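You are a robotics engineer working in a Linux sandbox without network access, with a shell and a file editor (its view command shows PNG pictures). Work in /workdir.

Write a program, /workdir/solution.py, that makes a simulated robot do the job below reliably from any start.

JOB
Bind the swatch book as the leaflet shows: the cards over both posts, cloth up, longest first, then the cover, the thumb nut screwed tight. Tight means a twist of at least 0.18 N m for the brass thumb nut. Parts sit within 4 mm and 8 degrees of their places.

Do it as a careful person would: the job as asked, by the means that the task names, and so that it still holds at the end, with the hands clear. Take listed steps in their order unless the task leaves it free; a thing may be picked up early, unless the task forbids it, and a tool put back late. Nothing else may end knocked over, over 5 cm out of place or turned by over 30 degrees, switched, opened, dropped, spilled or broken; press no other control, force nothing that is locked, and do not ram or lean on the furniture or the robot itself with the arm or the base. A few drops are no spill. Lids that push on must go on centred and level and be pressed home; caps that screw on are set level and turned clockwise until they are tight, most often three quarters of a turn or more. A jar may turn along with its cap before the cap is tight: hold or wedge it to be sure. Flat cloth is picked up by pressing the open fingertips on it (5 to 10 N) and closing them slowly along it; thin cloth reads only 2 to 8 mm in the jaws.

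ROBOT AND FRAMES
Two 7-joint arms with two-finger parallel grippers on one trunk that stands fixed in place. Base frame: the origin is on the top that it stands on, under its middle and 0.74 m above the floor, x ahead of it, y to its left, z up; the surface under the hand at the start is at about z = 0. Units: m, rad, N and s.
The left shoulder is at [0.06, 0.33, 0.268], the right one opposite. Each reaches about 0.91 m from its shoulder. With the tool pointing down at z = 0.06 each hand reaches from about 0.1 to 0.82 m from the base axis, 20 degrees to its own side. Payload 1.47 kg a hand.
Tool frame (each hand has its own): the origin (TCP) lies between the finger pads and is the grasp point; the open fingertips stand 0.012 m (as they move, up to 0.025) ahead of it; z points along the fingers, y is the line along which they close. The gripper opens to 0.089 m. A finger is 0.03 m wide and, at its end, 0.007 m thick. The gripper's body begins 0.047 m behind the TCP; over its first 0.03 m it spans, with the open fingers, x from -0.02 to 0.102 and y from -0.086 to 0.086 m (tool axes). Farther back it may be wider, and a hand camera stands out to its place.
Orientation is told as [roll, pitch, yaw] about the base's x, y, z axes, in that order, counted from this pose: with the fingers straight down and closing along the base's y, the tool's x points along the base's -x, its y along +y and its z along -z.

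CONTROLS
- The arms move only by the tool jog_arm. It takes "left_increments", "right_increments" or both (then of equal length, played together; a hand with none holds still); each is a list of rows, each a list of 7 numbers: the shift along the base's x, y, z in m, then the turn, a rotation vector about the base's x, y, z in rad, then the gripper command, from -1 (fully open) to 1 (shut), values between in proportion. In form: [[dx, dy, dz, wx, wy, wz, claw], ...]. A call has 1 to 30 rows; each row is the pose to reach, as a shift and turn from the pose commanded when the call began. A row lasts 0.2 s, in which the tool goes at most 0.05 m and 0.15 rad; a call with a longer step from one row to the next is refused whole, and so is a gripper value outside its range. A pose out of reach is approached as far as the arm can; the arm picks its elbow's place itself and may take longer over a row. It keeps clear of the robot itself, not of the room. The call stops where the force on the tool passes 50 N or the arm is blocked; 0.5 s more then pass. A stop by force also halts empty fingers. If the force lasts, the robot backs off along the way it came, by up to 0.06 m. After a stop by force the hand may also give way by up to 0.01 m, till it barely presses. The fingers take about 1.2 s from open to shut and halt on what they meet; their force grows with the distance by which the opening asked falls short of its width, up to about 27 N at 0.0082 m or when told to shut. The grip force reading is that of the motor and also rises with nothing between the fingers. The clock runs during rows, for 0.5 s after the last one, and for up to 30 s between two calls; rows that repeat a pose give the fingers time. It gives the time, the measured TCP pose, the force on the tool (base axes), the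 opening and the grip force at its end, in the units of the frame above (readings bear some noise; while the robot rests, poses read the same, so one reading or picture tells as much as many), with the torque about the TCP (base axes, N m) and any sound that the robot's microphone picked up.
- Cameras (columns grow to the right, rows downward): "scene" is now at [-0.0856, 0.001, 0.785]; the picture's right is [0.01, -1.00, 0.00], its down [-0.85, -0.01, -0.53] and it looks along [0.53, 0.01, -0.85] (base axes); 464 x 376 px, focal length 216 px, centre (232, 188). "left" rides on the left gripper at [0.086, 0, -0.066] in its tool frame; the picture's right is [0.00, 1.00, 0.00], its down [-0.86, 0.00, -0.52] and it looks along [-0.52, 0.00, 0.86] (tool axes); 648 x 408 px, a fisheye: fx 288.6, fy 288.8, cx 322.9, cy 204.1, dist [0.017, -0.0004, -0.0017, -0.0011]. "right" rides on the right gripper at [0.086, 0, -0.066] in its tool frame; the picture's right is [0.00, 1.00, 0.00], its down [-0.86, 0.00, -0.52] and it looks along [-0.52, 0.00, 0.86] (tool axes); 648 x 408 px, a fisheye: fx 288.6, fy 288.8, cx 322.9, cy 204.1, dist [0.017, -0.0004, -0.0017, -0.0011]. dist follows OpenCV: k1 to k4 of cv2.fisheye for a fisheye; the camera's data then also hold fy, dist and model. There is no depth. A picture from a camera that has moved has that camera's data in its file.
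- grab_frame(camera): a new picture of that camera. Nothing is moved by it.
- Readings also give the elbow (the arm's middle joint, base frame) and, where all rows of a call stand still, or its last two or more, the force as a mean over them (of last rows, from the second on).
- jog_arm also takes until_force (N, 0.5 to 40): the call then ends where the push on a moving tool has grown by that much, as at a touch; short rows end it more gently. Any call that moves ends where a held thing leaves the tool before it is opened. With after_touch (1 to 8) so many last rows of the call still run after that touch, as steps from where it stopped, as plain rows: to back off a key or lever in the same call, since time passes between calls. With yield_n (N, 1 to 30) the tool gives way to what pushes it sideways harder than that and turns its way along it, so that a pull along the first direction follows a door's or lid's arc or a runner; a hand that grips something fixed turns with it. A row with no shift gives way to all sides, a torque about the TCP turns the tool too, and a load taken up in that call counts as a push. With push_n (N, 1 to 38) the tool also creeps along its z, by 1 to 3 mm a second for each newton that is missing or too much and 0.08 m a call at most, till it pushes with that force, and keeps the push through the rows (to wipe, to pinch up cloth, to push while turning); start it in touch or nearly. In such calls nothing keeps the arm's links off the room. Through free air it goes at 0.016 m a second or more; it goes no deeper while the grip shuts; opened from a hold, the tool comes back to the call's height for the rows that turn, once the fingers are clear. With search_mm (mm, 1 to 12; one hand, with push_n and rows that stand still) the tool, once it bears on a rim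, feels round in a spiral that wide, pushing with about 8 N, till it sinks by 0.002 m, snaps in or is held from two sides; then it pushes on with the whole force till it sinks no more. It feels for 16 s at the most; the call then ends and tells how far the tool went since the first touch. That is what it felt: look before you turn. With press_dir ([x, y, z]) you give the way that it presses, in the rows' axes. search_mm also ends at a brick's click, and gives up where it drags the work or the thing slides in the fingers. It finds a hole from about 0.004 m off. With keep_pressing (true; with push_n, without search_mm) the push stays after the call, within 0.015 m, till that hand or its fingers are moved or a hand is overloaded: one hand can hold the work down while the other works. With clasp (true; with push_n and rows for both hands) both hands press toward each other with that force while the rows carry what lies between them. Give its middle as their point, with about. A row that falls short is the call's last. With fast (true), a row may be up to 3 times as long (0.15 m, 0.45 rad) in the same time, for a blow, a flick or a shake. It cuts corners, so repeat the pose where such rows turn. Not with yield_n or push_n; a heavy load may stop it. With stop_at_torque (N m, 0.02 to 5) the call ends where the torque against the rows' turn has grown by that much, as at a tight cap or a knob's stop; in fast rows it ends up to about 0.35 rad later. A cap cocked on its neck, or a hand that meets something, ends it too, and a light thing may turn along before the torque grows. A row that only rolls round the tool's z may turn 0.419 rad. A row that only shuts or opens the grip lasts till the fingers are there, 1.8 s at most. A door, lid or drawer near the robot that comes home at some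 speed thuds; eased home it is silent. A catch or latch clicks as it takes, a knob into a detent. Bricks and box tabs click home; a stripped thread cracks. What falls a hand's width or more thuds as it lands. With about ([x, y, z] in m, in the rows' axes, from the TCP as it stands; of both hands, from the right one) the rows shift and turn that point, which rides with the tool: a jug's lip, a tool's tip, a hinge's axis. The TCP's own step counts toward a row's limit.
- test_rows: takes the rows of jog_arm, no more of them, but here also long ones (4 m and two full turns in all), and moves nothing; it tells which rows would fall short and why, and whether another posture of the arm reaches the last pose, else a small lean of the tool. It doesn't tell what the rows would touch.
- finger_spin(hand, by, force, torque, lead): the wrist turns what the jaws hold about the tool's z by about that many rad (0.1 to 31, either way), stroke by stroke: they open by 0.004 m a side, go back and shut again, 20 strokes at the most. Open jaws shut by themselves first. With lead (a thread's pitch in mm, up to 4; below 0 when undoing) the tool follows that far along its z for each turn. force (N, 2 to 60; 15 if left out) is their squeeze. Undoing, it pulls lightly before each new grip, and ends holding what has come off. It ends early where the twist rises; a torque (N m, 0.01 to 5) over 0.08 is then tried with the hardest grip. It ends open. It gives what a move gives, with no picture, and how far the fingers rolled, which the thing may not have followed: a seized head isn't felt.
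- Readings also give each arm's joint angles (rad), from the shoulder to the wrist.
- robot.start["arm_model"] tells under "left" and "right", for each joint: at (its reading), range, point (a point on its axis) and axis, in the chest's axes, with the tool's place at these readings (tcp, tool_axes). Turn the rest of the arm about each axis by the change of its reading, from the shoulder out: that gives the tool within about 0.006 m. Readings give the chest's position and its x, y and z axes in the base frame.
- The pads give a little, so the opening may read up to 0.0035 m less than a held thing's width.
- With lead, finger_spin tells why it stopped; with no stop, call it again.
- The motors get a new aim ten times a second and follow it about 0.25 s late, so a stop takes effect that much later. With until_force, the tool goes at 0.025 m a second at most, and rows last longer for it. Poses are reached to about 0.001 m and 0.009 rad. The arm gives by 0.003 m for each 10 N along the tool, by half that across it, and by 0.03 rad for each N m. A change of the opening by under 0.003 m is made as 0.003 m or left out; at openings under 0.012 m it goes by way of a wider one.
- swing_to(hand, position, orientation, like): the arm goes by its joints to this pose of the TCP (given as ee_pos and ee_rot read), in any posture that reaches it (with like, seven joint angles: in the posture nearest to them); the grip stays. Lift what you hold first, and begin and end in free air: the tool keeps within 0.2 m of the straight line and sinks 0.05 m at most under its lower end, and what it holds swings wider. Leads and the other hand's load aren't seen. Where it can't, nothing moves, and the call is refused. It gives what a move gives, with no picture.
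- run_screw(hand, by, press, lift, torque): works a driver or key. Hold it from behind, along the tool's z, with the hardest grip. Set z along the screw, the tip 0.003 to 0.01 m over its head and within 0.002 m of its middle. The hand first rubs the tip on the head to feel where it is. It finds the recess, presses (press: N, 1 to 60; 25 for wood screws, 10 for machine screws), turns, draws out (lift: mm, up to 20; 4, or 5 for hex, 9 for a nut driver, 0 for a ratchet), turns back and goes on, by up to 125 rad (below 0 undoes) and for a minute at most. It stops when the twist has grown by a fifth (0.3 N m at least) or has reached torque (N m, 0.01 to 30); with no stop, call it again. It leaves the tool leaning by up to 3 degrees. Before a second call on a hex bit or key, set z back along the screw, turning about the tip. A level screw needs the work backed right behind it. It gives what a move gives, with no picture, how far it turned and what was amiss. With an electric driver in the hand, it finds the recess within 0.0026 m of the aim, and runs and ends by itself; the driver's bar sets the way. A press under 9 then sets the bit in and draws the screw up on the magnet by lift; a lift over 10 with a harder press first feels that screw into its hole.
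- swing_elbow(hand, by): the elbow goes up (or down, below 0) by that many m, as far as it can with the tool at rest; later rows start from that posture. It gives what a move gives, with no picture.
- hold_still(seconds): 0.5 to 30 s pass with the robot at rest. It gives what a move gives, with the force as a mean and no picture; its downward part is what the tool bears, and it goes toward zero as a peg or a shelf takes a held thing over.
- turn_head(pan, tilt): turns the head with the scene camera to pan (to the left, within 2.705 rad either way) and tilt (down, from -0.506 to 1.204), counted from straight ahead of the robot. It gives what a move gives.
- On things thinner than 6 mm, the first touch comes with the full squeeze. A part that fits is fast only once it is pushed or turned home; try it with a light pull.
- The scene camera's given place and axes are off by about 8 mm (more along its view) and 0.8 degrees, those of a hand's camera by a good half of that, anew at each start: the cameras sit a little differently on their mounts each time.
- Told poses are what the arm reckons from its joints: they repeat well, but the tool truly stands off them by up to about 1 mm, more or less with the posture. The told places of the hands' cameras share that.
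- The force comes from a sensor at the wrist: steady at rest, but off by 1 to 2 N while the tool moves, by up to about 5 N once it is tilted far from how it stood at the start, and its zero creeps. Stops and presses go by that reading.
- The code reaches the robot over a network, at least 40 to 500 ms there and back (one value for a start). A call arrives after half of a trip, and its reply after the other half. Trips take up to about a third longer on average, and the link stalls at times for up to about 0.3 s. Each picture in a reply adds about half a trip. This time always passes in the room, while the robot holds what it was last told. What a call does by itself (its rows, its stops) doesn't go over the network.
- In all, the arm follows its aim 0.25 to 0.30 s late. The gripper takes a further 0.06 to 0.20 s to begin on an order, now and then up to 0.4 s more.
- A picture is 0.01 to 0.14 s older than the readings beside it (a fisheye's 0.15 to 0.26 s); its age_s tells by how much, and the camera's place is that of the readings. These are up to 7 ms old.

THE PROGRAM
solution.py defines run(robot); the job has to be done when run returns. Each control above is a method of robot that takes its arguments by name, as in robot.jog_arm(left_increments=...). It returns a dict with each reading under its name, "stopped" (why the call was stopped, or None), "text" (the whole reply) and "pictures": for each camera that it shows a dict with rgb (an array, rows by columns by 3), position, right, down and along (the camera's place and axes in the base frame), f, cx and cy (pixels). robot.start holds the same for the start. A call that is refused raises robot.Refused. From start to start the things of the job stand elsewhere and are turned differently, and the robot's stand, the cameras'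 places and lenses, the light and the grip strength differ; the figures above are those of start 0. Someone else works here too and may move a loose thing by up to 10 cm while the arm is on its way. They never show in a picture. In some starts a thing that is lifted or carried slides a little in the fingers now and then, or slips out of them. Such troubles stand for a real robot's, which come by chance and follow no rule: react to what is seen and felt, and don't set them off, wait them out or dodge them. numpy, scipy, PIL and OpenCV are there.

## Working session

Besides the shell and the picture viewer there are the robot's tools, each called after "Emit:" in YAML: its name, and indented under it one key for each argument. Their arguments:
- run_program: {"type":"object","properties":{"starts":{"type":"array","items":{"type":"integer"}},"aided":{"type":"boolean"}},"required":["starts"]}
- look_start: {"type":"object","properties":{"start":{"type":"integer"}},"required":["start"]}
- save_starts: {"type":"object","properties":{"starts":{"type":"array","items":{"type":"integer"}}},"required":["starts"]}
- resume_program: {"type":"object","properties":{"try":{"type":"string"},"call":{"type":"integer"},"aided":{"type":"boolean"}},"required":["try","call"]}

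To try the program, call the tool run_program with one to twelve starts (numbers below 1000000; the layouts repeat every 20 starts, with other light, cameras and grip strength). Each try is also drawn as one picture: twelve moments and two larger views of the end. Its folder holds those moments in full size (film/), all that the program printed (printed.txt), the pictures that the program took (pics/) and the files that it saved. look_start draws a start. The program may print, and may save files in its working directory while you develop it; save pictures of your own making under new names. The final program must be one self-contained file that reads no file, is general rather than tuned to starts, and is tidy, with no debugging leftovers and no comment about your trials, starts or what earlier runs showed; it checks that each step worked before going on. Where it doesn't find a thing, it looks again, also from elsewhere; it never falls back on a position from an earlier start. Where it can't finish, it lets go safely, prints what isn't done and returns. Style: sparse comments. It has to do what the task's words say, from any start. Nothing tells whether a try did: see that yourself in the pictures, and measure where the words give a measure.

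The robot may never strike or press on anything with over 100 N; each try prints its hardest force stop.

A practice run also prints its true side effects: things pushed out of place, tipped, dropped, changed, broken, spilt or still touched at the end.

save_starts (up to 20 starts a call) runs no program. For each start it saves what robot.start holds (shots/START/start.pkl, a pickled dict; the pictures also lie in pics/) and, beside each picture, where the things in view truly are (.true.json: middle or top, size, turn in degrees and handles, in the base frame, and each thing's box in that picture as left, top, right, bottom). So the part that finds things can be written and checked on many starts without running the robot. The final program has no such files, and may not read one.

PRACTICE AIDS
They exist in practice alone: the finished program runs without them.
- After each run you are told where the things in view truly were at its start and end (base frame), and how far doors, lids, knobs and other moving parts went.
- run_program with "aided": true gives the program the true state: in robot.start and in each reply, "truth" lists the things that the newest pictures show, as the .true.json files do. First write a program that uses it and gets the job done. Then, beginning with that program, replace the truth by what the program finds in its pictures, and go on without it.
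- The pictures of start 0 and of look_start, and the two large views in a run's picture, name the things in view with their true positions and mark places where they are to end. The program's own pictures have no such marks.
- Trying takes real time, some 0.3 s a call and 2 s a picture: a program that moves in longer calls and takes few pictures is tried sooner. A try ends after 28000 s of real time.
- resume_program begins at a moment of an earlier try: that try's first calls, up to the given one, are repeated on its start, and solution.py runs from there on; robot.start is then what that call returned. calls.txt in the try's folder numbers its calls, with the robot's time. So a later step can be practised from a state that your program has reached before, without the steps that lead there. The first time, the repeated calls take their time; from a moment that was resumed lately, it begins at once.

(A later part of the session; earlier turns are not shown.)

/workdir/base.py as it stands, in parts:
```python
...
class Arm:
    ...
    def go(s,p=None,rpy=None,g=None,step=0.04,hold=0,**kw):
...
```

Emit:
resume_program:
  try: "runs/007_start1"
  call: 193
  aided: true

```text
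start 1: the program ran to its end; ended at 445 s after 13 calls; force stops 0; side effects: none; picture: runs/008_start1/film.png
truly, at the start (base frame, m): green swatch card middle [0.332, 0.085, 0.038], turned -90.0 degrees; orange swatch card middle [0.434, -0.19, 0.038], turned -90.0 degrees; cream swatch card middle [0.439, 0.255, 0.038], turned -90.0 degrees; blue swatch card middle [0.315, 0.17, 0.038], turned -90.0 degrees; yellow swatch card middle [0.45, -0.105, 0.038], turned -90.0 degrees; purple swatch card middle [0.455, 0.17, 0.038], turned -90.0 degrees; teal swatch card middle [0.299, -0.105, 0.038], turned -90.0 degrees; red swatch card middle [0.293, 0.255, 0.038], turned -90.0 degrees; pink swatch card middle [0.472, 0.085, 0.038], turned -90.0 degrees; black book cover middle [0.282, -0.19, 0.04], turned -90.0 degrees; brass thumb nut middle [0.36, -0.275, 0.035], turned -90.0 degrees; swatch book back middle [0.38, -0.01, 0.061], turned -90.0 degrees; swatch work board middle [0.38, -0.01, 0.018], turned -90.0 degrees; swatch book leaflet middle [0.643, -0.017, 0.133], turned -92.0 degrees; teal t-shirt middle [0.527, 0.504, 0.036], its own corners (two of the hem, then the upper outer ends) [[0.519, 0.522, 0.025], [0.513, 0.502, 0.005], [0.588, 0.485, 0.005], [0.423, 0.48, 0.012]], the middle of its top edge [0.524, 0.442, 0.005], 19% lying open; sample basket middle [0.52, 0.5, 0.03], turned -90.0 degrees
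truly, at the end (base frame, m): green swatch card middle [0.379, -0.009, 0.039], turned -91.0 degrees; orange swatch card middle [0.385, -0.01, 0.043], turned -91.0 degrees; cream swatch card middle [0.391, -0.01, 0.047], turned -90.0 degrees; blue swatch card middle [0.396, -0.01, 0.051], turned -90.0 degrees; yellow swatch card middle [0.402, -0.01, 0.055], turned -91.0 degrees; purple swatch card middle [0.407, -0.01, 0.059], turned -91.0 degrees; teal swatch card middle [0.413, -0.01, 0.063], turned -91.0 degrees; red swatch card middle [0.418, -0.01, 0.067], turned -91.0 degrees; pink swatch card middle [0.424, -0.01, 0.071], turned -91.0 degrees; black book cover middle [0.43, -0.01, 0.077], turned -91.0 degrees; brass thumb nut middle [0.44, -0.01, 0.089], turned 106.0 degrees; swatch book back middle [0.38, -0.01, 0.061], turned -90.0 degrees; swatch work board middle [0.38, -0.01, 0.018], turned -90.0 degrees; swatch book leaflet middle [0.643, -0.017, 0.133], turned -92.0 degrees; teal t-shirt middle [0.527, 0.504, 0.036], its own corners (two of the hem, then the upper outer ends) [[0.519, 0.522, 0.025], [0.513, 0.502, 0.005], [0.588, 0.485, 0.005], [0.423, 0.48, 0.012]], the middle of its top edge [0.524, 0.442, 0.005], 19% lying open; sample basket middle [0.52, 0.5, 0.03], turned -90.0 degrees
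75 27.2 None 438.7 []
[0.4395, -0.0104, 0.1072] [0.005, 0.0, 0.482] [0.3, 0.1, 0.1] [0.0, 0.05, 0.02] 0.0275 27.2 2.581 438.7 | 4] None [("right joints allow a turn about the tool's z of", [0.349, -6.109])]
      brass thumb nut [0.44, -0.01, 0.089] 113.0 0
      swatch book back [0.38, -0.01, 0.061] -90.0 0
right [ 0.4395 -0.0105  0.1072] -> [0.4395, -0.0104, 0.1072] [0.005, 0.0, 0.451] F [0.5, -0.1, 0.2] T [0.01, 0.09, 0.01] op 0.0275 26.9 None 439.9 []
[0.4395, -0.0104, 0.1072] [0.005, 0.0, 0.451] [0.5, -0.1, 0.2] [0.01, 0.09, 0.01] 0.0275 26.9 2.611 439.9 | 4] None [("right joints allow a turn about the tool's z of", [0.349, -6.283])]
      brass thumb nut [0.44, -0.01, 0.089] 111.0 0
      swatch book back [0.38, -0.01, 0.061] -90.0 0
right [ 0.4395 -0.0105  0.1072] -> [0.4395, -0.0104, 0.1072] [0.005, 0.0, 0.421] F [0.6, -0.1, 0.5] T [0.01, 0.1, 0.01] op 0.0275 26.7 None 441.3 []
[0.4395, -0.0104, 0.1072] [0.005, 0.0, 0.421] [0.6, -0.1, 0.5] [0.01, 0.1, 0.01] 0.0275 26.7 2.642 441.3 | 4] None [("right joints allow a turn about the tool's z of", [0.349, -6.283])]
      brass thumb nut [0.44, -0.01, 0.089] 110.0 0
      swatch book back [0.38, -0.01, 0.061] -90.0 0
right [ 0.4395 -0.0105  0.1072] -> [0.4395, -0.0104, 0.1072] [0.005, 0.0, 0.384] F [0.4, -0.2, 0.3] T [0.04, 0.07, 0.0] op 0.0275 27.0 None 442.6 []
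[0.4395, -0.0104, 0.1072] [0.005, 0.0, 0.384] [0.4, -0.2, 0.3] [0.04, 0.07, 0.0] 0.0275 27.0 2.677 442.6 | 4] None [("right joints allow a turn about the tool's z of", [0.349, -6.283])]
      brass thumb nut [0.44, -0.01, 0.089] 108.0 0
      swatch book back [0.38, -0.01, 0.061] -90.0 0
right [ 0.4395 -0.0105  0.1072] -> [0.4395, -0.0104, 0.1072] [0.005, 0.0, 0.358] F [0.3, 0.0, 0.5] T [0.0, 0.07, 0.01] op 0.0275 26.8 None 443.9 []
[0.4395, -0.0104, 0.1072] [0.005, 0.0, 0.358] [0.3, 0.0, 0.5] [0.0, 0.07, 0.01] 0.0275 26.8 2.704 443.9 | 4] None [("right joints allow a turn about the tool's z of", [0.349, -6.283])]
      brass thumb nut [0.44, -0.01, 0.089] 106.0 0
      swatch book back [0.38, -0.01, 0.061] -90.0 0
right [ 0.4395 -0.0105  0.1072] -> [0.4395, -0.0104, 0.1072] [0.005, 0.0, 0.358] F [0.5, -0.2, 0.2] T [0.02, 0.1, -0.01] op 0.0416 0.2 None 445.4 []
[0.4395, -0.0104, 0.1072] [0.005, 0.0, 0.358] [0.5, -0.2, 0.2] [0.02, 0.1, -0.01] 0.0416 0.2 2.704 445.4 | 4] None [("right joints allow a turn about the tool's z of", [0.349, -6.283])]
      brass thumb nut [0.44, -0.01, 0.089] 106.0 0
      swatch book back [0.38, -0.01, 0.061] -90.0 0
```

```bash
cd /workdir; cut -c1-420 runs/008_start1/printed.txt | head -12; cat runs/008_start1/calls.txt | tail -13|head -5
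```

```text
[0.4395, -0.0106, 0.1073] [0.014, 0.004, -0.033] [0.3, 0.3, 0.3] [-0.02, 0.05, 0.0] 0.0279 26.9 3.081 402.8 | 4] / fingers rolled: 2.758 / strokes: 8 / stopped: the arm has no room for the strokes the arm has no room for the strokes []
      brass thumb nut [0.44, -0.01, 0.089] 115.0 0
      swatch book back [0.38, -0.01, 0.061] -90.0 0
[0.4395, -0.0105, 0.1072] [0.012, 0.004, -0.033] [0.4, 0.2, 0.3] [-0.02, 0.06, 0.0] 0.0279 26.9 3.081 431.3 | 4] / fingers rolled: 0.035 / strokes: 5 / stopped: the arm has no room for the strokes the arm has no room for the strokes []
      brass thumb nut [0.44, -0.01, 0.089] 115.0 0
      swatch book back [0.38, -0.01, 0.061] -90.0 0
right [ 0.4395 -0.0105  0.1072] -> [0.4398, -0.011, 0.1071] [0.005, 0.0, 0.565] F [0.3, 0.1, 0.3] T [-0.02, 0.06, 0.0] op 0.0416 0.1 None 433.0 []
[0.4398, -0.011, 0.1071] [0.005, 0.0, 0.565] [0.3, 0.1, 0.3] [-0.02, 0.06, 0.0] 0.0416 0.1 2.498 433.0 | 4] None [("right joints allow a turn about the tool's z of", [0.524, -6.109])]
      brass thumb nut [0.44, -0.01, 0.089] 118.0 0
      swatch book back [0.38, -0.01, 0.061] -90.0 0
right [ 0.4395 -0.0105  0.1072] -> [0.4396, -0.0104, 0.1073] [0.005, 0.0, 0.564] F [0.2, 0.3, 0.4] T [0.0, 0.04, 0.01] op 0.0275 27.2 None 434.8 []
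[0.4396, -0.0104, 0.1073] [0.005, 0.0, 0.564] [0.2, 0.3, 0.4] [0.0, 0.04, 0.01] 0.0275 27.2 2.499 434.8 | 4] None [("right joints allow a turn about the tool's z of", [0.524, -6.109])]
194 365.4 s grab_frame
195 402.8 s finger_spin
196 431.3 s finger_spin
197 433.0 s jog_arm
198 434.8 s jog_arm
```

```bash
cd /workdir; tail -2 runs/008_start1/calls.txt; cat base.py > solution.py; cat >> solution.py <<'E'
def G(w): return 1-2*w/0.089
def run(robot):
    import builtins
    a=Arm(robot,'right')
    robot.grab_frame(camera='right')
    log=[]
    def show(r):
        t=[t for t in r['truth'] if 'nut' in t['name'] or 'back' in t['name']]
        log.append('%s %s %s %s %s %s'%(r['right_ee_rot'][2],r['right_force'],r['right_wrist_torque'],r['right_opening'],r['text'].split('head pan')[1][22:].replace('\n',' / '),[(q['centre'],q['yaw']) for q in t]))
    for s in range(3):
        a.go(rpy=[0,0,2.4],g=G(0.042)); a.go(g=1,hold=1)
        for k in range(1,12):
            r=a.go(rpy=[0,0,2.4-0.15*k],hold=2); show(r)
        show(a.go(g=G(0.042),hold=1))
    print('\n'.join(log))
E
```

```text
205 443.9 s jog_arm
206 445.4 s jog_arm
```

Emit:
resume_program:
  try: "runs/008_start1"
  call: 206
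  aided: true

```text
start 1: the program ran to its end; ended at 518 s after 43 calls; force stops 0; side effects: none; picture: runs/009_start1/film.png
truly, at the start (base frame, m): green swatch card middle [0.332, 0.085, 0.038], turned -90.0 degrees; orange swatch card middle [0.434, -0.19, 0.038], turned -90.0 degrees; cream swatch card middle [0.439, 0.255, 0.038], turned -90.0 degrees; blue swatch card middle [0.315, 0.17, 0.038], turned -90.0 degrees; yellow swatch card middle [0.45, -0.105, 0.038], turned -90.0 degrees; purple swatch card middle [0.455, 0.17, 0.038], turned -90.0 degrees; teal swatch card middle [0.299, -0.105, 0.038], turned -90.0 degrees; red swatch card middle [0.293, 0.255, 0.038], turned -90.0 degrees; pink swatch card middle [0.472, 0.085, 0.038], turned -90.0 degrees; black book cover middle [0.282, -0.19, 0.04], turned -90.0 degrees; brass thumb nut middle [0.36, -0.275, 0.035], turned -90.0 degrees; swatch book back middle [0.38, -0.01, 0.061], turned -90.0 degrees; swatch work board middle [0.38, -0.01, 0.018], turned -90.0 degrees; swatch book leaflet middle [0.643, -0.017, 0.133], turned -92.0 degrees; teal t-shirt middle [0.527, 0.504, 0.036], its own corners (two of the hem, then the upper outer ends) [[0.519, 0.522, 0.025], [0.513, 0.502, 0.005], [0.588, 0.485, 0.005], [0.423, 0.48, 0.012]], the middle of its top edge [0.524, 0.442, 0.005], 19% lying open; sample basket middle [0.52, 0.5, 0.03], turned -90.0 degrees
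truly, at the end (base frame, m): green swatch card middle [0.379, -0.009, 0.039], turned -91.0 degrees; orange swatch card middle [0.385, -0.01, 0.043], turned -90.0 degrees; cream swatch card middle [0.391, -0.01, 0.047], turned -90.0 degrees; blue swatch card middle [0.396, -0.01, 0.051], turned -90.0 degrees; yellow swatch card middle [0.402, -0.01, 0.055], turned -91.0 degrees; purple swatch card middle [0.407, -0.01, 0.059], turned -91.0 degrees; teal swatch card middle [0.413, -0.01, 0.063], turned -91.0 degrees; red swatch card middle [0.418, -0.01, 0.067], turned -91.0 degrees; pink swatch card middle [0.424, -0.01, 0.071], turned -91.0 degrees; black book cover middle [0.43, -0.01, 0.077], turned -91.0 degrees; brass thumb nut middle [0.44, -0.01, 0.088], turned -136.0 degrees; swatch book back middle [0.38, -0.01, 0.061], turned -90.0 degrees; swatch work board middle [0.38, -0.01, 0.018], turned -90.0 degrees; swatch book leaflet middle [0.643, -0.017, 0.133], turned -92.0 degrees; teal t-shirt middle [0.527, 0.504, 0.036], its own corners (two of the hem, then the upper outer ends) [[0.519, 0.522, 0.025], [0.513, 0.502, 0.005], [0.588, 0.485, 0.005], [0.423, 0.48, 0.012]], the middle of its top edge [0.524, 0.442, 0.005], 19% lying open; sample basket middle [0.52, 0.5, 0.03], turned -90.0 degrees
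-0.3, 0.3] [-0.01, 0.05, 0.01] 0.0275  [([0.44, -0.01, 0.088], -14.0), ([0.38, -0.01, 0.061], -90.0)]
1.799 [0.2, -0.1, 0.3] [-0.01, 0.03, 0.01] 0.0275  [([0.44, -0.01, 0.088], -23.0), ([0.38, -0.01, 0.061], -90.0)]
1.653 [0.4, 0.0, 0.3] [-0.02, 0.04, -0.01] 0.0275  [([0.44, -0.01, 0.088], -31.0), ([0.38, -0.01, 0.061], -90.0)]
1.498 [0.3, 0.1, 0.2] [-0.04, 0.09, 0.02] 0.0275  [([0.44, -0.01, 0.088], -40.0), ([0.38, -0.01, 0.061], -90.0)]
1.351 [0.8, 0.2, 0.1] [-0.01, 0.11, -0.02] 0.0275  [([0.44, -0.01, 0.088], -49.0), ([0.38, -0.01, 0.061], -90.0)]
1.204 [0.3, 0.3, 0.6] [-0.06, 0.02, 0.01] 0.0275  [([0.44, -0.01, 0.089], -57.0), ([0.38, -0.01, 0.061], -90.0)]
1.051 [0.2, -0.2, 0.3] [0.04, 0.06, 0.02] 0.0275  [([0.44, -0.01, 0.089], -66.0), ([0.38, -0.01, 0.061], -90.0)]
0.904 [0.4, -0.2, -0.2] [0.01, -0.05, 0.01] 0.0275  [([0.44, -0.01, 0.089], -74.0), ([0.38, -0.01, 0.061], -90.0)]
0.752 [0.1, 0.0, 0.0] [-0.03, 0.03, 0.04] 0.0275  [([0.44, -0.01, 0.089], -83.0), ([0.38, -0.01, 0.061], -90.0)]
0.752 [0.5, -0.2, 0.4] [0.02, 0.08, 0.0] 0.0416  [([0.44, -0.01, 0.088], -83.0), ([0.38, -0.01, 0.061], -90.0)]
2.25 [0.7, -0.4, 0.3] [-0.01, 0.11, 0.05] 0.0275  [([0.44, -0.01, 0.088], -92.0), ([0.38, -0.01, 0.061], -90.0)]
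2.101 [0.2, 0.0, 0.4] [-0.02, 0.02, 0.07] 0.0275  [([0.44, -0.01, 0.088], -100.0), ([0.38, -0.01, 0.061], -90.0)]
1.954 [0.3, -0.3, 0.3] [-0.04, 0.05, 0.11] 0.0275  [([0.44, -0.01, 0.088], -108.0), ([0.38, -0.01, 0.061], -90.0)]
1.803 [0.9, 0.2, 0.7] [-0.02, 0.08, 0.16] 0.0275  [([0.44, -0.01, 0.088], -117.0), ([0.38, -0.01, 0.061], -90.0)]
1.658 [-0.2, -0.6, 0.4] [-0.04, 0.07, 0.27] 0.0275  [([0.44, -0.01, 0.088], -125.0), ([0.38, -0.01, 0.061], -90.0)]
1.508 [0.4, 0.8, 0.3] [-0.03, -0.02, 0.25] 0.0275  [([0.44, -0.01, 0.088], -132.0), ([0.38, -0.01, 0.061], -90.0)]
1.354 [-0.1, -0.1, -0.2] [-0.04, -0.05, 0.13] 0.0279  [([0.439, -0.01, 0.089], -132.0), ([0.38, -0.01, 0.061], -90.0)]
1.206 [0.8, 0.7, 0.4] [0.04, 0.07, 0.09] 0.0275  [([0.439, -0.011, 0.09], -132.0), ([0.38, -0.01, 0.061], -90.0)]
1.061 [0.7, -0.1, 0.3] [-0.02, 0.07, 0.31] 0.0273  [([0.439, -0.01, 0.09], -133.0), ([0.38, -0.01, 0.061], -90.0)]
0.911 [0.9, 0.0, -0.1] [0.01, 0.06, 0.27] 0.0275  [([0.439, -0.01, 0.09], -136.0), ([0.38, -0.01, 0.062], -90.0)]
0.761 [0.1, -0.4, 0.4] [-0.05, 0.09, 0.18] 0.0279  [([0.439, -0.01, 0.09], -136.0), ([0.38, -0.01, 0.062], -90.0)]
0.752 [0.4, 0.2, 0.5] [-0.04, 0.07, 0.0] 0.0416  [([0.44, -0.01, 0.088], -136.0), ([0.38, -0.01, 0.061], -90.0)]
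```

```bash
cd /workdir; cat > solution.py <<'E'
import numpy as np, pickle
from scipy.spatial.transform import Rotation as Rot
R0=np.diag([-1.,1.,-1.])
def rot_of(rpy): return Rot.from_euler('xyz',rpy).as_matrix()@R0
def G(w): return 1-2*w/0.089
T={}; LOG=[]; EV=[]; OUT=[]; ST={'held':None,'tag':'','rel':None}
def note(r,side=None):
    for t in r.get('truth',[]):
        if 'size' not in t: continue
        o=T.get(t['name']); T[t['name']]=t
        if t['name']==ST['held']:
            if side:
                rel=np.r_[(np.array(t['centre'])-r[side+'_ee_pos'])*1000,t['yaw']+90-np.degrees(r[side+'_ee_rot'][2]),t['tilt']]
                if ST['rel'] is not None and (np.abs(rel-ST['rel'])>1.9).any(): EV.append('%s SLID %s %s d=%s op=%s'%(r['time_s'],t['name'][:6],ST['tag'],np.round(rel-ST['rel']),r[side+'_opening'])); ST['rel']=rel
                if ST['rel'] is None: ST['rel']=rel
        elif o and (np.abs(np.array(o['centre'])-t['centre']).max()>0.0035) and t['name']!=ST.get('just'): EV.append('%s MOVED %s %s %s->%s yaw %s tilt %s'%(r.get('time_s'),t['name'][:13],ST['tag'],o['centre'],t['centre'],t['yaw'],t['tilt']))
class Arm:
    def __init__(s,robot,side):
        s.r=robot; s.side=side; s.last=robot.start; s.sync(); s.g=-1
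    @property
    def pos(s): return np.array(s.last[s.side+'_ee_pos'])
    def sync(s): s.p=s.pos; s.R=rot_of(s.last[s.side+'_ee_rot'])
    def go(s,p=None,rpy=None,g=None,step=0.04,hold=0,**kw):
        p=s.p if p is None else np.array(p,float); R=s.R if rpy is None else rot_of(rpy); g=s.g if g is None else g
        d=p-s.p; w=Rot.from_matrix(R@s.R.T).as_rotvec()
        n=max(1,int(np.ceil(max(np.linalg.norm(d)/step,np.linalg.norm(w)/0.13))))
        rows=[[*(d*(i/n)),*(w*(i/n)),g] for i in range(1,n+1)]
        rows+=[rows[-1]]*hold
        r=s.r.jog_arm(**{s.side+'_increments':[[float(x) for x in q] for q in rows]},**kw)
        p0=s.p; s.p,s.R,s.g,s.last=p,R,g,r
        if r['stopped'] and 'line' in r['stopped']: s.p=p0+d*np.dot(s.pos-p0,d)/np.dot(d,d)
        elif r['stopped'] or 'push_n' in kw or 'short' in r['text']: s.sync()
        note(r,s.side)
        LOG.append(' '.join(map(str,(r['time_s'],ST['tag'],s.side,np.round(p,4),'->',r[s.side+'_ee_pos'],r[s.side+'_ee_rot'],'F',r[s.side+'_force'],r[s.side+'_wrist_torque'],'op',r[s.side+'_opening'],r[s.side+'_finger_force'],r['text'].split('head pan')[1][22:].replace('\n',' / ')[:110],[(t['centre'],t['yaw'],t['tilt']) for t in r['truth'] if t['name']==ST['held']]))))
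        return r
def run(robot):
    try: job(robot)
    finally:
        pickle.dump(OUT,open('out.pkl','wb')); open('log.txt','w').write('\n'.join(LOG)); open('ev.txt','w').write('\n'.join(EV)+'\n')
def job(robot):
    A={'left':Arm(robot,'left'),'right':Arm(robot,'right')}
    note(robot.start)
    def snap(a,name,what=None):
        r=robot.grab_frame(camera=a.side); note(r); OUT.append(dict(tag=name,what=what,side=a.side,pic=r['pictures'][a.side],truth=dict(T),last={k:v for k,v in a.last.items() if k not in('truth','pictures')}))
    def creep(a,p,zs,rpy):
        a.go([*p,zs[0]],rpy)
        for z in zs[1:]: a.go([*(a.p[:2]+0.6*(p-a.pos[:2])),z])
    back=np.array(T['swatch book back']['centre']); post=back[:2]+[0.060,0]
    park={'left':[0.34,back[1]+0.33,0.22],'right':[0.34,back[1]-0.33,0.22]}
    ST['tag']='survey'
    for h in A: A[h].go(park[h],[0,0,0])
    for h,s in (('left',1),('right',-1)):
        a=A[h]
        a.go([back[0],back[1]+s*0.12,0.26],[0,0,0],hold=2); snap(a,'survey')
        a.go([back[0]-0.02,back[1]+s*0.15,0.14],[0,0,0],hold=2); snap(a,'cal')
        a.go([back[0]+0.04,back[1]+s*0.05,0.14],[0,0,0],hold=2); snap(a,'cal')
        a.go(rpy=[0,0,s*0.7],hold=2); snap(a,'cal')
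        a.go(rpy=[0,0,s*1.5],hold=2); snap(a,'cal')
        a.go(park[h],[0,0,0])
    names=[c+' swatch card' for c in 'green orange cream blue yellow purple teal red pink'.split()]+['black book cover','brass thumb nut']
    cur=None; top=0.037
    def hole(t):
        if 'nut' in t['name']: return np.array(t['centre'][:2]),0,np.zeros(2)
        ang=np.radians((t['yaw']+90+180)%360-180); u=np.array([np.cos(ang),np.sin(ang)])
        return np.array(t['centre'][:2])+u*(t['size'][1]/2-0.016),ang,u
    def part(n,top):
        nonlocal cur
        nut='nut' in n; W=0.028 if nut else 0.052; tip=0.0245 if nut else 0.0224; off=0 if nut else 0.007
        h='left' if T[n]['centre'][1]>back[1] else 'right'; a=A[h]; ST['tag']='park'; ST['held']=None
        if cur and cur!=h: A[cur].go(park[cur],[0,0,0])
        cur=h; ST['just']=None
        for k in range(3):
            ST['tag']='to '+n[:5]; p,ang,u=hole(T[n]); a.go([*(p-0.007*u),0.135],[0,0,ang],g=G(W+0.018),hold=1); snap(a,'above',n)
            if np.linalg.norm(hole(T[n])[0]-p)<0.002: break
        if T[n]['tilt']>12 or abs(ang)>1: EV.append('GIVE UP %s'%T[n]); return -1
        zb=T[n]['centre'][2]-T[n]['size'][2]/2; zt=max(zb-0.005,0.0285 if zb>0.02 else 0.0015); under=max(zb-zt,0)
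        ST['tag']='lower'; a.go([*(p-0.007*u),zt+tip+0.02]); a.go([*(p-0.007*u),zt+tip],step=0.005,until_force=5); snap(a,'low',n)
        if np.linalg.norm(hole(T[n])[0]-p)>0.003:
            EV.append('MOVED LATE'); a.go([*a.p[:2],0.135]); return 0
        ST['tag']='grip'; a.go(g=1,hold=2); ST['held']=n; ST['rel']=None; note(a.last,h)
        def lost():
            if a.last[h+'_opening']<W-0.006 or 'left the tool' in a.last['text']:
                a.go(g=G(W+0.018),hold=2); ST['held']=None
                EV.append('%s LOST %s %s -> %s %s %s'%(a.last['time_s'],n[:6],ST['tag'],T[n]['centre'],T[n]['yaw'],T[n]['tilt'])); a.go([*a.p[:2],0.14]); snap(a,'lost',n); return True
        ST['tag']='lift'; a.go([*(p-0.007*u),0.13])
        if lost(): return 0
        snap(a,'lifted',n)
        ST['tag']='carry'; a.go([post[0]-off,post[1],0.13],[0,0,0],hold=1)
        if lost(): return 0
        snap(a,'over',n)
        p,ang,u=hole(T[n]); e=post-p; dz=a.pos[2]-T[n]['centre'][2]+T[n]['size'][2]/2
        tgt=a.pos[:2]+e if np.linalg.norm(e)>0.0015 else post-[off,0]
        ST['tag']='creep'; creep(a,tgt,dz+np.array([0.104,0.100,0.097]),[0,0,-ang])
        if lost(): return 0
        seat=(0.087 if nut else top)+dz
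        for k in range(6):
            ST['tag']='down'; r=a.go([*a.p[:2],seat-0.003],step=0.004,until_force=4)
            if lost(): return 0
            if a.p[2]<seat+under+0.003: break
            ST['tag']='press'; z=a.pos[2]; a.go([*a.p[:2],z-0.002],hold=2)
            if lost(): return 0
            if a.last[h+'_force'][2]<3: EV.append('pressed through %.4f'%(z-dz)); continue
            ST['tag']='search'; t0=a.last['time_s']; r=a.go(hold=1,push_n=5,search_mm=3); EV.append('search %s at %.4f -> %.4f in %.0f s %s'%(n[:5],z-dz,a.pos[2]-dz,r['time_s']-t0,str(r['stopped'])[30:60]))
            if lost(): return 0
        else: EV.append('STUCK'); return -1
        snap(a,'down',n); ST['held']=None; ST['just']=n
        ST['tag']='release'; a.go(g=G(W+0.012),hold=1); a.go([*a.p[:2],0.135]); snap(a,'done',n); return 1
    for n in names:
        for k in range(3):
            ok=part(n,top)
            if not ok and np.linalg.norm(hole(T[n])[0]-post)<0.002 and T[n]['centre'][2]<top+0.02: ok=1
            if ok: break
        if ok!=1: break
        top+=T[n]['size'][2]
    EV.append('END %s %s'%(n,ok))
E
```

```text
(no output)
```

Emit:
run_program:
  starts: [0,2,4,5,6,7,8,9]
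  aided: true

```text
start 0: the program ran to its end; ended at 319 s after 229 calls; force stops 0; side effects: none; picture: runs/010_start0/film.png
truly, at the start (base frame, m): green swatch card middle [0.332, 0.135, 0.038], turned -90.0 degrees; orange swatch card middle [0.434, -0.14, 0.038], turned -90.0 degrees; cream swatch card middle [0.439, 0.305, 0.038], turned -90.0 degrees; blue swatch card middle [0.315, 0.22, 0.038], turned -90.0 degrees; yellow swatch card middle [0.45, -0.055, 0.038], turned -90.0 degrees; purple swatch card middle [0.455, 0.22, 0.038], turned -90.0 degrees; teal swatch card middle [0.299, -0.055, 0.038], turned -90.0 degrees; red swatch card middle [0.293, 0.305, 0.038], turned -90.0 degrees; pink swatch card middle [0.472, 0.135, 0.038], turned -90.0 degrees; black book cover middle [0.282, -0.14, 0.04], turned -90.0 degrees; brass thumb nut middle [0.36, -0.225, 0.035], turned -90.0 degrees; swatch book back middle [0.38, 0.04, 0.061], turned -90.0 degrees; swatch work board middle [0.38, 0.04, 0.018], turned -90.0 degrees; swatch book leaflet middle [0.635, 0.05, 0.133], turned -89.0 degrees; teal t-shirt middle [0.527, 0.554, 0.036], its own corners (two of the hem, then the upper outer ends) [[0.519, 0.572, 0.025], [0.513, 0.552, 0.005], [0.588, 0.535, 0.005], [0.423, 0.53, 0.012]], the middle of its top edge [0.524, 0.492, 0.005], 19% lying open; sample basket middle [0.52, 0.55, 0.03], turned -90.0 degrees
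truly, at the end (base frame, m): green swatch card middle [0.38, 0.04, 0.039], turned -90.0 degrees; orange swatch card middle [0.386, 0.04, 0.043], turned -90.0 degrees; cream swatch card middle [0.391, 0.04, 0.047], turned -90.0 degrees; blue swatch card middle [0.397, 0.04, 0.051], turned -90.0 degrees; yellow swatch card middle [0.402, 0.039, 0.055], turned -90.0 degrees; purple swatch card middle [0.408, 0.039, 0.059], turned -90.0 degrees; teal swatch card middle [0.413, 0.04, 0.063], turned -90.0 degrees; red swatch card middle [0.419, 0.04, 0.067], turned -90.0 degrees; pink swatch card middle [0.424, 0.04, 0.071], turned -90.0 degrees; black book cover middle [0.43, 0.04, 0.077], turned -90.0 degrees; brass thumb nut middle [0.44, 0.04, 0.094], turned -90.0 degrees; swatch book back middle [0.38, 0.04, 0.061], turned -90.0 degrees; swatch work board middle [0.38, 0.04, 0.018], turned -90.0 degrees; swatch book leaflet middle [0.635, 0.05, 0.133], turned -89.0 degrees; teal t-shirt middle [0.527, 0.554, 0.036], its own corners (two of the hem, then the upper outer ends) [[0.519, 0.572, 0.025], [0.513, 0.552, 0.005], [0.588, 0.535, 0.005], [0.423, 0.53, 0.012]], the middle of its top edge [0.524, 0.492, 0.005], 19% lying open; sample basket middle [0.52, 0.55, 0.03], turned -90.0 degrees

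start 2: the program ran to its end; ended at 262 s after 229 calls; force stops 0; side effects: none; picture: runs/010_start2/film.png
truly, at the start (base frame, m): green swatch card middle [0.332, 0.085, 0.038], turned -90.0 degrees; orange swatch card middle [0.434, -0.19, 0.038], turned -90.0 degrees; cream swatch card middle [0.439, 0.255, 0.038], turned -90.0 degrees; blue swatch card middle [0.315, 0.17, 0.038], turned -90.0 degrees; yellow swatch card middle [0.45, -0.105, 0.038], turned -90.0 degrees; purple swatch card middle [0.455, 0.17, 0.038], turned -90.0 degrees; teal swatch card middle [0.299, -0.105, 0.038], turned -90.0 degrees; red swatch card middle [0.293, 0.255, 0.038], turned -90.0 degrees; pink swatch card middle [0.472, 0.085, 0.038], turned -90.0 degrees; black book cover middle [0.282, -0.19, 0.04], turned -90.0 degrees; brass thumb nut middle [0.36, -0.275, 0.035], turned -90.0 degrees; swatch book back middle [0.38, -0.01, 0.061], turned -90.0 degrees; swatch work board middle [0.38, -0.01, 0.018], turned -90.0 degrees; swatch book leaflet middle [0.636, 0.007, 0.133], turned -91.0 degrees; checked neckerchief middle [0.542, -0.518, 0.021], its own corners [[0.514, -0.556, 0.001], [0.441, -0.469, 0.004], [0.515, -0.456, 0.025], [0.67, -0.607, 0.001]], 26% lying open
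truly, at the end (base frame, m): green swatch card middle [0.381, -0.009, 0.039], turned -90.0 degrees; orange swatch card middle [0.387, -0.009, 0.043], turned -90.0 degrees; cream swatch card middle [0.392, -0.009, 0.047], turned -90.0 degrees; blue swatch card middle [0.397, -0.01, 0.051], turned -90.0 degrees; yellow swatch card middle [0.403, -0.009, 0.055], turned -90.0 degrees; purple swatch card middle [0.408, -0.009, 0.059], turned -90.0 degrees; teal swatch card middle [0.414, -0.009, 0.063], turned -90.0 degrees; red swatch card middle [0.419, -0.009, 0.067], turned -90.0 degrees; pink swatch card middle [0.424, -0.01, 0.071], turned -90.0 degrees; black book cover middle [0.431, -0.01, 0.077], turned -90.0 degrees; brass thumb nut middle [0.441, -0.01, 0.094], turned -90.0 degrees; swatch book back middle [0.381, -0.01, 0.061], turned -90.0 degrees; swatch work board middle [0.38, -0.01, 0.018], turned -90.0 degrees; swatch book leaflet middle [0.636, 0.007, 0.133], turned -91.0 degrees; teal t-shirt middle [0.527, 0.504, 0.036], its own corners (two of the hem, then the upper outer ends) [[0.519, 0.522, 0.025], [0.513, 0.502, 0.005], [0.588, 0.485, 0.005], [0.423, 0.48, 0.012]], the middle of its top edge [0.524, 0.442, 0.005], 19% lying open; sample basket middle [0.52, 0.5, 0.03], turned -90.0 degrees

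start 4: the program ran to its end; ended at 288 s after 236 calls; force stops 0; side effects: none; picture: runs/010_start4/film.png
truly, at the start (base frame, m): green swatch card middle [0.332, 0.085, 0.038], turned -90.0 degrees; orange swatch card middle [0.434, -0.19, 0.038], turned -90.0 degrees; cream swatch card middle [0.439, 0.255, 0.038], turned -90.0 degrees; blue swatch card middle [0.315, 0.17, 0.038], turned -90.0 degrees; yellow swatch card middle [0.45, -0.105, 0.038], turned -90.0 degrees; purple swatch card middle [0.455, 0.17, 0.038], turned -90.0 degrees; teal swatch card middle [0.299, -0.105, 0.038], turned -90.0 degrees; red swatch card middle [0.293, 0.255, 0.038], turned -90.0 degrees; pink swatch card middle [0.472, 0.085, 0.038], turned -90.0 degrees; black book cover middle [0.282, -0.19, 0.04], turned -90.0 degrees; brass thumb nut middle [0.36, -0.275, 0.035], turned -90.0 degrees; swatch book back middle [0.38, -0.01, 0.061], turned -90.0 degrees; swatch work board middle [0.38, -0.01, 0.018], turned -90.0 degrees; swatch book leaflet middle [0.642, 0.006, 0.133], turned -91.0 degrees; checked neckerchief middle [0.542, -0.518, 0.021], its own corners [[0.514, -0.556, 0.001], [0.441, -0.469, 0.004], [0.515, -0.456, 0.025], [0.67, -0.607, 0.001]], 26% lying open
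truly, at the end (base frame, m): green swatch card middle [0.381, -0.01, 0.039], turned -90.0 degrees; orange swatch card middle [0.386, -0.01, 0.043], turned -90.0 degrees; cream swatch card middle [0.392, -0.01, 0.047], turned -90.0 degrees; blue swatch card middle [0.397, -0.009, 0.051], turned -90.0 degrees; yellow swatch card middle [0.403, -0.01, 0.055], turned -90.0 degrees; purple swatch card middle [0.408, -0.01, 0.059], turned -90.0 degrees; teal swatch card middle [0.414, -0.01, 0.063], turned -90.0 degrees; red swatch card middle [0.419, -0.01, 0.067], turned -90.0 degrees; pink swatch card middle [0.424, -0.009, 0.071], turned -90.0 degrees; black book cover middle [0.431, -0.009, 0.077], turned -90.0 degrees; brass thumb nut middle [0.44, -0.01, 0.094], turned -90.0 degrees; swatch book back middle [0.38, -0.01, 0.061], turned -90.0 degrees; swatch work board middle [0.38, -0.01, 0.018], turned -90.0 degrees; swatch book leaflet middle [0.642, 0.006, 0.133], turned -91.0 degrees; teal t-shirt middle [0.527, 0.504, 0.036], its own corners (two of the hem, then the upper outer ends) [[0.519, 0.522, 0.025], [0.513, 0.502, 0.005], [0.588, 0.485, 0.005], [0.423, 0.48, 0.012]], the middle of its top edge [0.524, 0.442, 0.005], 19% lying open; sample basket middle [0.52, 0.5, 0.03], turned -90.0 degrees

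start 5: the program ran to its end; ended at 406 s after 244 calls; force stops 0; side effects: none; picture: runs/010_start5/film.png
truly, at the start (base frame, m): green swatch card middle [0.332, 0.085, 0.038], turned -90.0 degrees; orange swatch card middle [0.434, -0.19, 0.038], turned -90.0 degrees; cream swatch card middle [0.439, 0.255, 0.038], turned -90.0 degrees; blue swatch card middle [0.315, 0.17, 0.038], turned -90.0 degrees; yellow swatch card middle [0.45, -0.105, 0.038], turned -90.0 degrees; purple swatch card middle [0.455, 0.17, 0.038], turned -90.0 degrees; teal swatch card middle [0.299, -0.105, 0.038], turned -90.0 degrees; red swatch card middle [0.293, 0.255, 0.038], turned -90.0 degrees; pink swatch card middle [0.472, 0.085, 0.038], turned -90.0 degrees; black book cover middle [0.282, -0.19, 0.04], turned -90.0 degrees; brass thumb nut middle [0.36, -0.275, 0.035], turned -90.0 degrees; swatch book back middle [0.38, -0.01, 0.061], turned -90.0 degrees; swatch work board middle [0.38, -0.01, 0.018], turned -90.0 degrees; swatch book leaflet middle [0.639, -0.005, 0.133], turned -88.0 degrees; checked neckerchief middle [0.542, -0.518, 0.021], its own corners [[0.514, -0.556, 0.001], [0.441, -0.469, 0.004], [0.515, -0.456, 0.025], [0.67, -0.607, 0.001]], 26% lying open
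truly, at the end (base frame, m): green swatch card middle [0.357, -0.009, 0.039], turned -90.0 degrees; orange swatch card middle [0.386, -0.01, 0.043], turned -90.0 degrees; cream swatch card middle [0.392, -0.011, 0.047], turned -90.0 degrees; blue swatch card middle [0.397, -0.011, 0.051], turned -90.0 degrees; yellow swatch card middle [0.403, -0.011, 0.055], turned -90.0 degrees; purple swatch card middle [0.408, -0.01, 0.059], turned -90.0 degrees; teal swatch card middle [0.413, -0.011, 0.063], turned -90.0 degrees; red swatch card middle [0.419, -0.011, 0.067], turned -90.0 degrees; pink swatch card middle [0.424, -0.01, 0.071], turned -90.0 degrees; black book cover middle [0.43, -0.01, 0.077], turned -90.0 degrees; brass thumb nut middle [0.44, -0.01, 0.094], turned -90.0 degrees; swatch book back middle [0.38, -0.01, 0.061], turned -90.0 degrees; swatch work board middle [0.38, -0.01, 0.018], turned -90.0 degrees; swatch book leaflet middle [0.639, -0.005, 0.133], turned -88.0 degrees; teal t-shirt middle [0.527, 0.504, 0.036], its own corners (two of the hem, then the upper outer ends) [[0.519, 0.522, 0.025], [0.513, 0.502, 0.005], [0.588, 0.485, 0.005], [0.423, 0.48, 0.012]], the middle of its top edge [0.524, 0.442, 0.005], 19% lying open; sample basket middle [0.52, 0.5, 0.03], turned -90.0 degrees

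start 6: the program ran to its end; ended at 334 s after 234 calls; force stops 0; side effects: none; picture: runs/010_start6/film.png
truly, at the start (base frame, m): green swatch card middle [0.332, 0.135, 0.038], turned -90.0 degrees; orange swatch card middle [0.434, -0.14, 0.038], turned -90.0 degrees; cream swatch card middle [0.439, 0.305, 0.038], turned -90.0 degrees; blue swatch card middle [0.315, 0.22, 0.038], turned -90.0 degrees; yellow swatch card middle [0.45, -0.055, 0.038], turned -90.0 degrees; purple swatch card middle [0.455, 0.22, 0.038], turned -90.0 degrees; teal swatch card middle [0.299, -0.055, 0.038], turned -90.0 degrees; red swatch card middle [0.293, 0.305, 0.038], turned -90.0 degrees; pink swatch card middle [0.472, 0.135, 0.038], turned -90.0 degrees; black book cover middle [0.282, -0.14, 0.04], turned -90.0 degrees; brass thumb nut middle [0.36, -0.225, 0.035], turned -90.0 degrees; swatch book back middle [0.38, 0.04, 0.061], turned -90.0 degrees; swatch work board middle [0.38, 0.04, 0.018], turned -90.0 degrees; swatch book leaflet middle [0.632, 0.016, 0.133], turned -88.0 degrees; teal t-shirt middle [0.527, 0.554, 0.036], its own corners (two of the hem, then the upper outer ends) [[0.519, 0.572, 0.025], [0.513, 0.552, 0.005], [0.588, 0.535, 0.005], [0.423, 0.53, 0.012]], the middle of its top edge [0.524, 0.492, 0.005], 19% lying open; sample basket middle [0.52, 0.55, 0.03], turned -90.0 degrees
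truly, at the end (base frame, m): green swatch card middle [0.38, 0.04, 0.039], turned -90.0 degrees; orange swatch card middle [0.386, 0.04, 0.043], turned -90.0 degrees; cream swatch card middle [0.391, 0.04, 0.047], turned -90.0 degrees; blue swatch card middle [0.397, 0.04, 0.051], turned -90.0 degrees; yellow swatch card middle [0.402, 0.04, 0.055], turned -90.0 degrees; purple swatch card middle [0.408, 0.04, 0.059], turned -90.0 degrees; teal swatch card middle [0.413, 0.04, 0.063], turned -90.0 degrees; red swatch card middle [0.419, 0.04, 0.067], turned -90.0 degrees; pink swatch card middle [0.424, 0.04, 0.071], turned -90.0 degrees; black book cover middle [0.43, 0.04, 0.077], turned -90.0 degrees; brass thumb nut middle [0.44, 0.04, 0.094], turned -90.0 degrees; swatch book back middle [0.38, 0.04, 0.061], turned -90.0 degrees; swatch work board middle [0.38, 0.04, 0.018], turned -90.0 degrees; swatch book leaflet middle [0.632, 0.016, 0.133], turned -88.0 degrees; teal t-shirt middle [0.527, 0.554, 0.036], its own corners (two of the hem, then the upper outer ends) [[0.519, 0.572, 0.025], [0.513, 0.552, 0.005], [0.588, 0.535, 0.005], [0.423, 0.53, 0.012]], the middle of its top edge [0.524, 0.492, 0.005], 19% lying open; sample basket middle [0.52, 0.55, 0.03], turned -90.0 degrees

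start 7: the program ran to its end; ended at 266 s after 236 calls; force stops 0; side effects: none; picture: runs/010_start7/film.png
truly, at the start (base frame, m): green swatch card middle [0.332, 0.085, 0.038], turned -90.0 degrees; orange swatch card middle [0.434, -0.19, 0.038], turned -90.0 degrees; cream swatch card middle [0.439, 0.255, 0.038], turned -90.0 degrees; blue swatch card middle [0.315, 0.17, 0.038], turned -90.0 degrees; yellow swatch card middle [0.45, -0.105, 0.038], turned -90.0 degrees; purple swatch card middle [0.455, 0.17, 0.038], turned -90.0 degrees; teal swatch card middle [0.299, -0.105, 0.038], turned -90.0 degrees; red swatch card middle [0.293, 0.255, 0.038], turned -90.0 degrees; pink swatch card middle [0.472, 0.085, 0.038], turned -90.0 degrees; black book cover middle [0.282, -0.19, 0.04], turned -90.0 degrees; brass thumb nut middle [0.36, -0.275, 0.035], turned -90.0 degrees; swatch book back middle [0.38, -0.01, 0.061], turned -90.0 degrees; swatch work board middle [0.38, -0.01, 0.018], turned -90.0 degrees; swatch book leaflet middle [0.644, 0.004, 0.133], turned -88.0 degrees; teal t-shirt middle [0.527, 0.504, 0.036], its own corners (two of the hem, then the upper outer ends) [[0.519, 0.522, 0.025], [0.513, 0.502, 0.005], [0.588, 0.485, 0.005], [0.423, 0.48, 0.012]], the middle of its top edge [0.524, 0.442, 0.005], 19% lying open; sample basket middle [0.52, 0.5, 0.03], turned -90.0 degrees
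truly, at the end (base frame, m): green swatch card middle [0.381, -0.01, 0.039], turned -90.0 degrees; orange swatch card middle [0.386, -0.01, 0.043], turned -90.0 degrees; cream swatch card middle [0.392, -0.009, 0.047], turned -90.0 degrees; blue swatch card middle [0.397, -0.009, 0.051], turned -90.0 degrees; yellow swatch card middle [0.403, -0.01, 0.055], turned -90.0 degrees; purple swatch card middle [0.408, -0.009, 0.059], turned -90.0 degrees; teal swatch card middle [0.414, -0.009, 0.063], turned -90.0 degrees; red swatch card middle [0.419, -0.01, 0.067], turned -90.0 degrees; pink swatch card middle [0.424, -0.01, 0.071], turned -90.0 degrees; black book cover middle [0.43, -0.01, 0.077], turned -90.0 degrees; brass thumb nut middle [0.44, -0.01, 0.094], turned -90.0 degrees; swatch book back middle [0.38, -0.01, 0.061], turned -90.0 degrees; swatch work board middle [0.38, -0.01, 0.018], turned -90.0 degrees; swatch book leaflet middle [0.644, 0.004, 0.133], turned -88.0 degrees; teal t-shirt middle [0.527, 0.504, 0.036], its own corners (two of the hem, then the upper outer ends) [[0.519, 0.522, 0.025], [0.513, 0.502, 0.005], [0.588, 0.485, 0.005], [0.423, 0.48, 0.012]], the middle of its top edge [0.524, 0.442, 0.005], 19% lying open; sample basket middle [0.52, 0.5, 0.03], turned -90.0 degrees

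start 8: the program ran to its end; ended at 243 s after 235 calls; force stops 0; side effects: none; picture: runs/010_start8/film.png
truly, at the start (base frame, m): green swatch card middle [0.332, 0.135, 0.038], turned -90.0 degrees; orange swatch card middle [0.433, -0.14, 0.038], turned -90.0 degrees; cream swatch card middle [0.439, 0.305, 0.038], turned -90.0 degrees; blue swatch card middle [0.315, 0.22, 0.038], turned -90.0 degrees; yellow swatch card middle [0.45, -0.055, 0.038], turned -90.0 degrees; purple swatch card middle [0.455, 0.22, 0.038], turned -90.0 degrees; teal swatch card middle [0.299, -0.055, 0.038], turned -90.0 degrees; red swatch card middle [0.293, 0.305, 0.038], turned -90.0 degrees; pink swatch card middle [0.472, 0.135, 0.038], turned -90.0 degrees; black book cover middle [0.282, -0.14, 0.04], turned -90.0 degrees; brass thumb nut middle [0.36, -0.225, 0.035], turned -90.0 degrees; swatch book back middle [0.38, 0.04, 0.061], turned -90.0 degrees; swatch work board middle [0.38, 0.04, 0.018], turned -90.0 degrees; swatch book leaflet middle [0.637, 0.149, 0.133], turned -93.0 degrees
truly, at the end (base frame, m): green swatch card middle [0.381, 0.04, 0.039], turned -90.0 degrees; orange swatch card middle [0.386, 0.04, 0.043], turned -90.0 degrees; cream swatch card middle [0.392, 0.04, 0.047], turned -90.0 degrees; blue swatch card middle [0.397, 0.04, 0.051], turned -90.0 degrees; yellow swatch card middle [0.403, 0.041, 0.055], turned -90.0 degrees; purple swatch card middle [0.408, 0.041, 0.059], turned -90.0 degrees; teal swatch card middle [0.414, 0.041, 0.063], turned -90.0 degrees; red swatch card middle [0.419, 0.041, 0.067], turned -90.0 degrees; pink swatch card middle [0.424, 0.041, 0.071], turned -90.0 degrees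; black book cover middle [0.43, 0.041, 0.077], turned -90.0 degrees; brass thumb nut middle [0.44, 0.04, 0.094], turned -90.0 degrees; swatch book back middle [0.38, 0.04, 0.061], turned -90.0 degrees; swatch work board middle [0.38, 0.04, 0.018], turned -90.0 degrees; swatch book leaflet middle [0.637, 0.149, 0.133], turned -93.0 degrees; teal t-shirt middle [0.528, 0.554, 0.036], its own corners (two of the hem, then the upper outer ends) [[0.519, 0.572, 0.025], [0.513, 0.551, 0.005], [0.588, 0.535, 0.005], [0.423, 0.53, 0.012]], the middle of its top edge [0.524, 0.492, 0.005], 19% lying open; sample basket middle [0.52, 0.55, 0.03], turned -90.0 degrees

start 9: the program ran to its end; ended at 250 s after 235 calls; force stops 0; side effects: none; picture: runs/010_start9/film.png
truly, at the start (base frame, m): green swatch card middle [0.332, 0.085, 0.038], turned -90.0 degrees; orange swatch card middle [0.434, -0.19, 0.038], turned -90.0 degrees; cream swatch card middle [0.439, 0.255, 0.038], turned -90.0 degrees; blue swatch card middle [0.315, 0.17, 0.038], turned -90.0 degrees; yellow swatch card middle [0.45, -0.105, 0.038], turned -90.0 degrees; purple swatch card middle [0.455, 0.17, 0.038], turned -90.0 degrees; teal swatch card middle [0.299, -0.105, 0.038], turned -90.0 degrees; red swatch card middle [0.293, 0.255, 0.038], turned -90.0 degrees; pink swatch card middle [0.472, 0.085, 0.038], turned -90.0 degrees; black book cover middle [0.282, -0.19, 0.04], turned -90.0 degrees; brass thumb nut middle [0.36, -0.275, 0.035], turned -90.0 degrees; swatch book back middle [0.38, -0.01, 0.061], turned -90.0 degrees; swatch work board middle [0.38, -0.01, 0.018], turned -90.0 degrees; swatch book leaflet middle [0.641, -0.009, 0.133], turned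 -89.0 degrees
truly, at the end (base frame, m): green swatch card middle [0.381, -0.009, 0.039], turned -90.0 degrees; orange swatch card middle [0.386, -0.009, 0.043], turned -90.0 degrees; cream swatch card middle [0.391, -0.009, 0.047], turned -90.0 degrees; blue swatch card middle [0.397, -0.01, 0.051], turned -90.0 degrees; yellow swatch card middle [0.402, -0.01, 0.055], turned -90.0 degrees; purple swatch card middle [0.408, -0.01, 0.059], turned -90.0 degrees; teal swatch card middle [0.413, -0.009, 0.063], turned -89.0 degrees; red swatch card middle [0.419, -0.009, 0.067], turned -90.0 degrees; pink swatch card middle [0.425, -0.009, 0.071], turned -90.0 degrees; black book cover middle [0.43, -0.009, 0.077], turned -90.0 degrees; brass thumb nut middle [0.44, -0.009, 0.094], turned -90.0 degrees; swatch book back middle [0.38, -0.01, 0.061], turned -90.0 degrees; swatch work board middle [0.38, -0.01, 0.018], turned -90.0 degrees; swatch book leaflet middle [0.641, -0.009, 0.133], turned -89.0 degrees; teal t-shirt middle [0.527, 0.504, 0.036], its own corners (two of the hem, then the upper outer ends) [[0.519, 0.522, 0.025], [0.513, 0.502, 0.005], [0.588, 0.485, 0.005], [0.423, 0.48, 0.012]], the middle of its top edge [0.524, 0.442, 0.005], 19% lying open; sample basket middle [0.52, 0.5, 0.03], turned -90.0 degrees
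```

```bash
cd /workdir; for d in runs/010_*; do echo == $d; cut -c1-170 $d/ev.txt; done
```

```text
== runs/010_start0
156.3 SLID yellow carry d=[-0. -1. -2. -0.  3.] op=0.0521
END brass thumb nut 1
== runs/010_start2
196.1 SLID red sw carry d=[-0.  0. -1.  0.  2.] op=0.052
END brass thumb nut 1
== runs/010_start4
search teal  at 0.0927 -> 0.0775 in 4 s  it sank and bears again, or i
pressed through 0.0772
216.6 SLID red sw carry d=[-0.  0. -4.  0.  5.] op=0.0519
pressed through 0.0915
260.2 SLID black  carry d=[ 0.  1. -6.  0.  3.] op=0.0519
END brass thumb nut 1
== runs/010_start5
54.3 SLID green  lift d=[  7.   1. -36.   0.  31.] op=0.052
63.8 SLID green  down d=[-1.  0.  3.  0. -2.] op=0.052
pressed through 0.0742
67.1 SLID green  down d=[-1. -1.  1.  0. -2.] op=0.052
pressed through 0.0700
70.7 SLID green  down d=[-3.  1.  4. -0. -4.] op=0.052
88.1 SLID green  search d=[-1. -1.  4.  0. -4.] op=0.052
search green at 0.0591 -> 0.0512 in 16 s it sank and bears again, or is
105.4 SLID green  search d=[ -7.  -1.  16.   0. -17.] op=0.052
search green at 0.0512 -> 0.0122 in 14 s 
159.0 SLID cream  carry d=[ 0. -0. -4.  0.  4.] op=0.052
174.7 SLID cream  search d=[-1.  0.  1.  0. -2.] op=0.052
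search cream at 0.0910 -> 0.0481 in 8 s it sank and bears again, or is
261.3 SLID purple down d=[ 0. -1. -1.  0.  2.] op=0.052
pressed through 0.0933
END brass thumb nut 1
== runs/010_start6
search blue  at 0.0934 -> 0.0526 in 6 s it sank and bears again, or is
pressed through 0.0932
END brass thumb nut 1
== runs/010_start7
pressed through 0.0934
search purpl at 0.0778 -> 0.0619 in 6 s it sank and bears again, or is
pressed through 0.0941
END brass thumb nut 1
== runs/010_start8
pressed through 0.0935
pressed through 0.0783
pressed through 0.0934
END brass thumb nut 1
== runs/010_start9
pressed through 0.0935
pressed through 0.0937
pressed through 0.0775
END brass thumb nut 1
```

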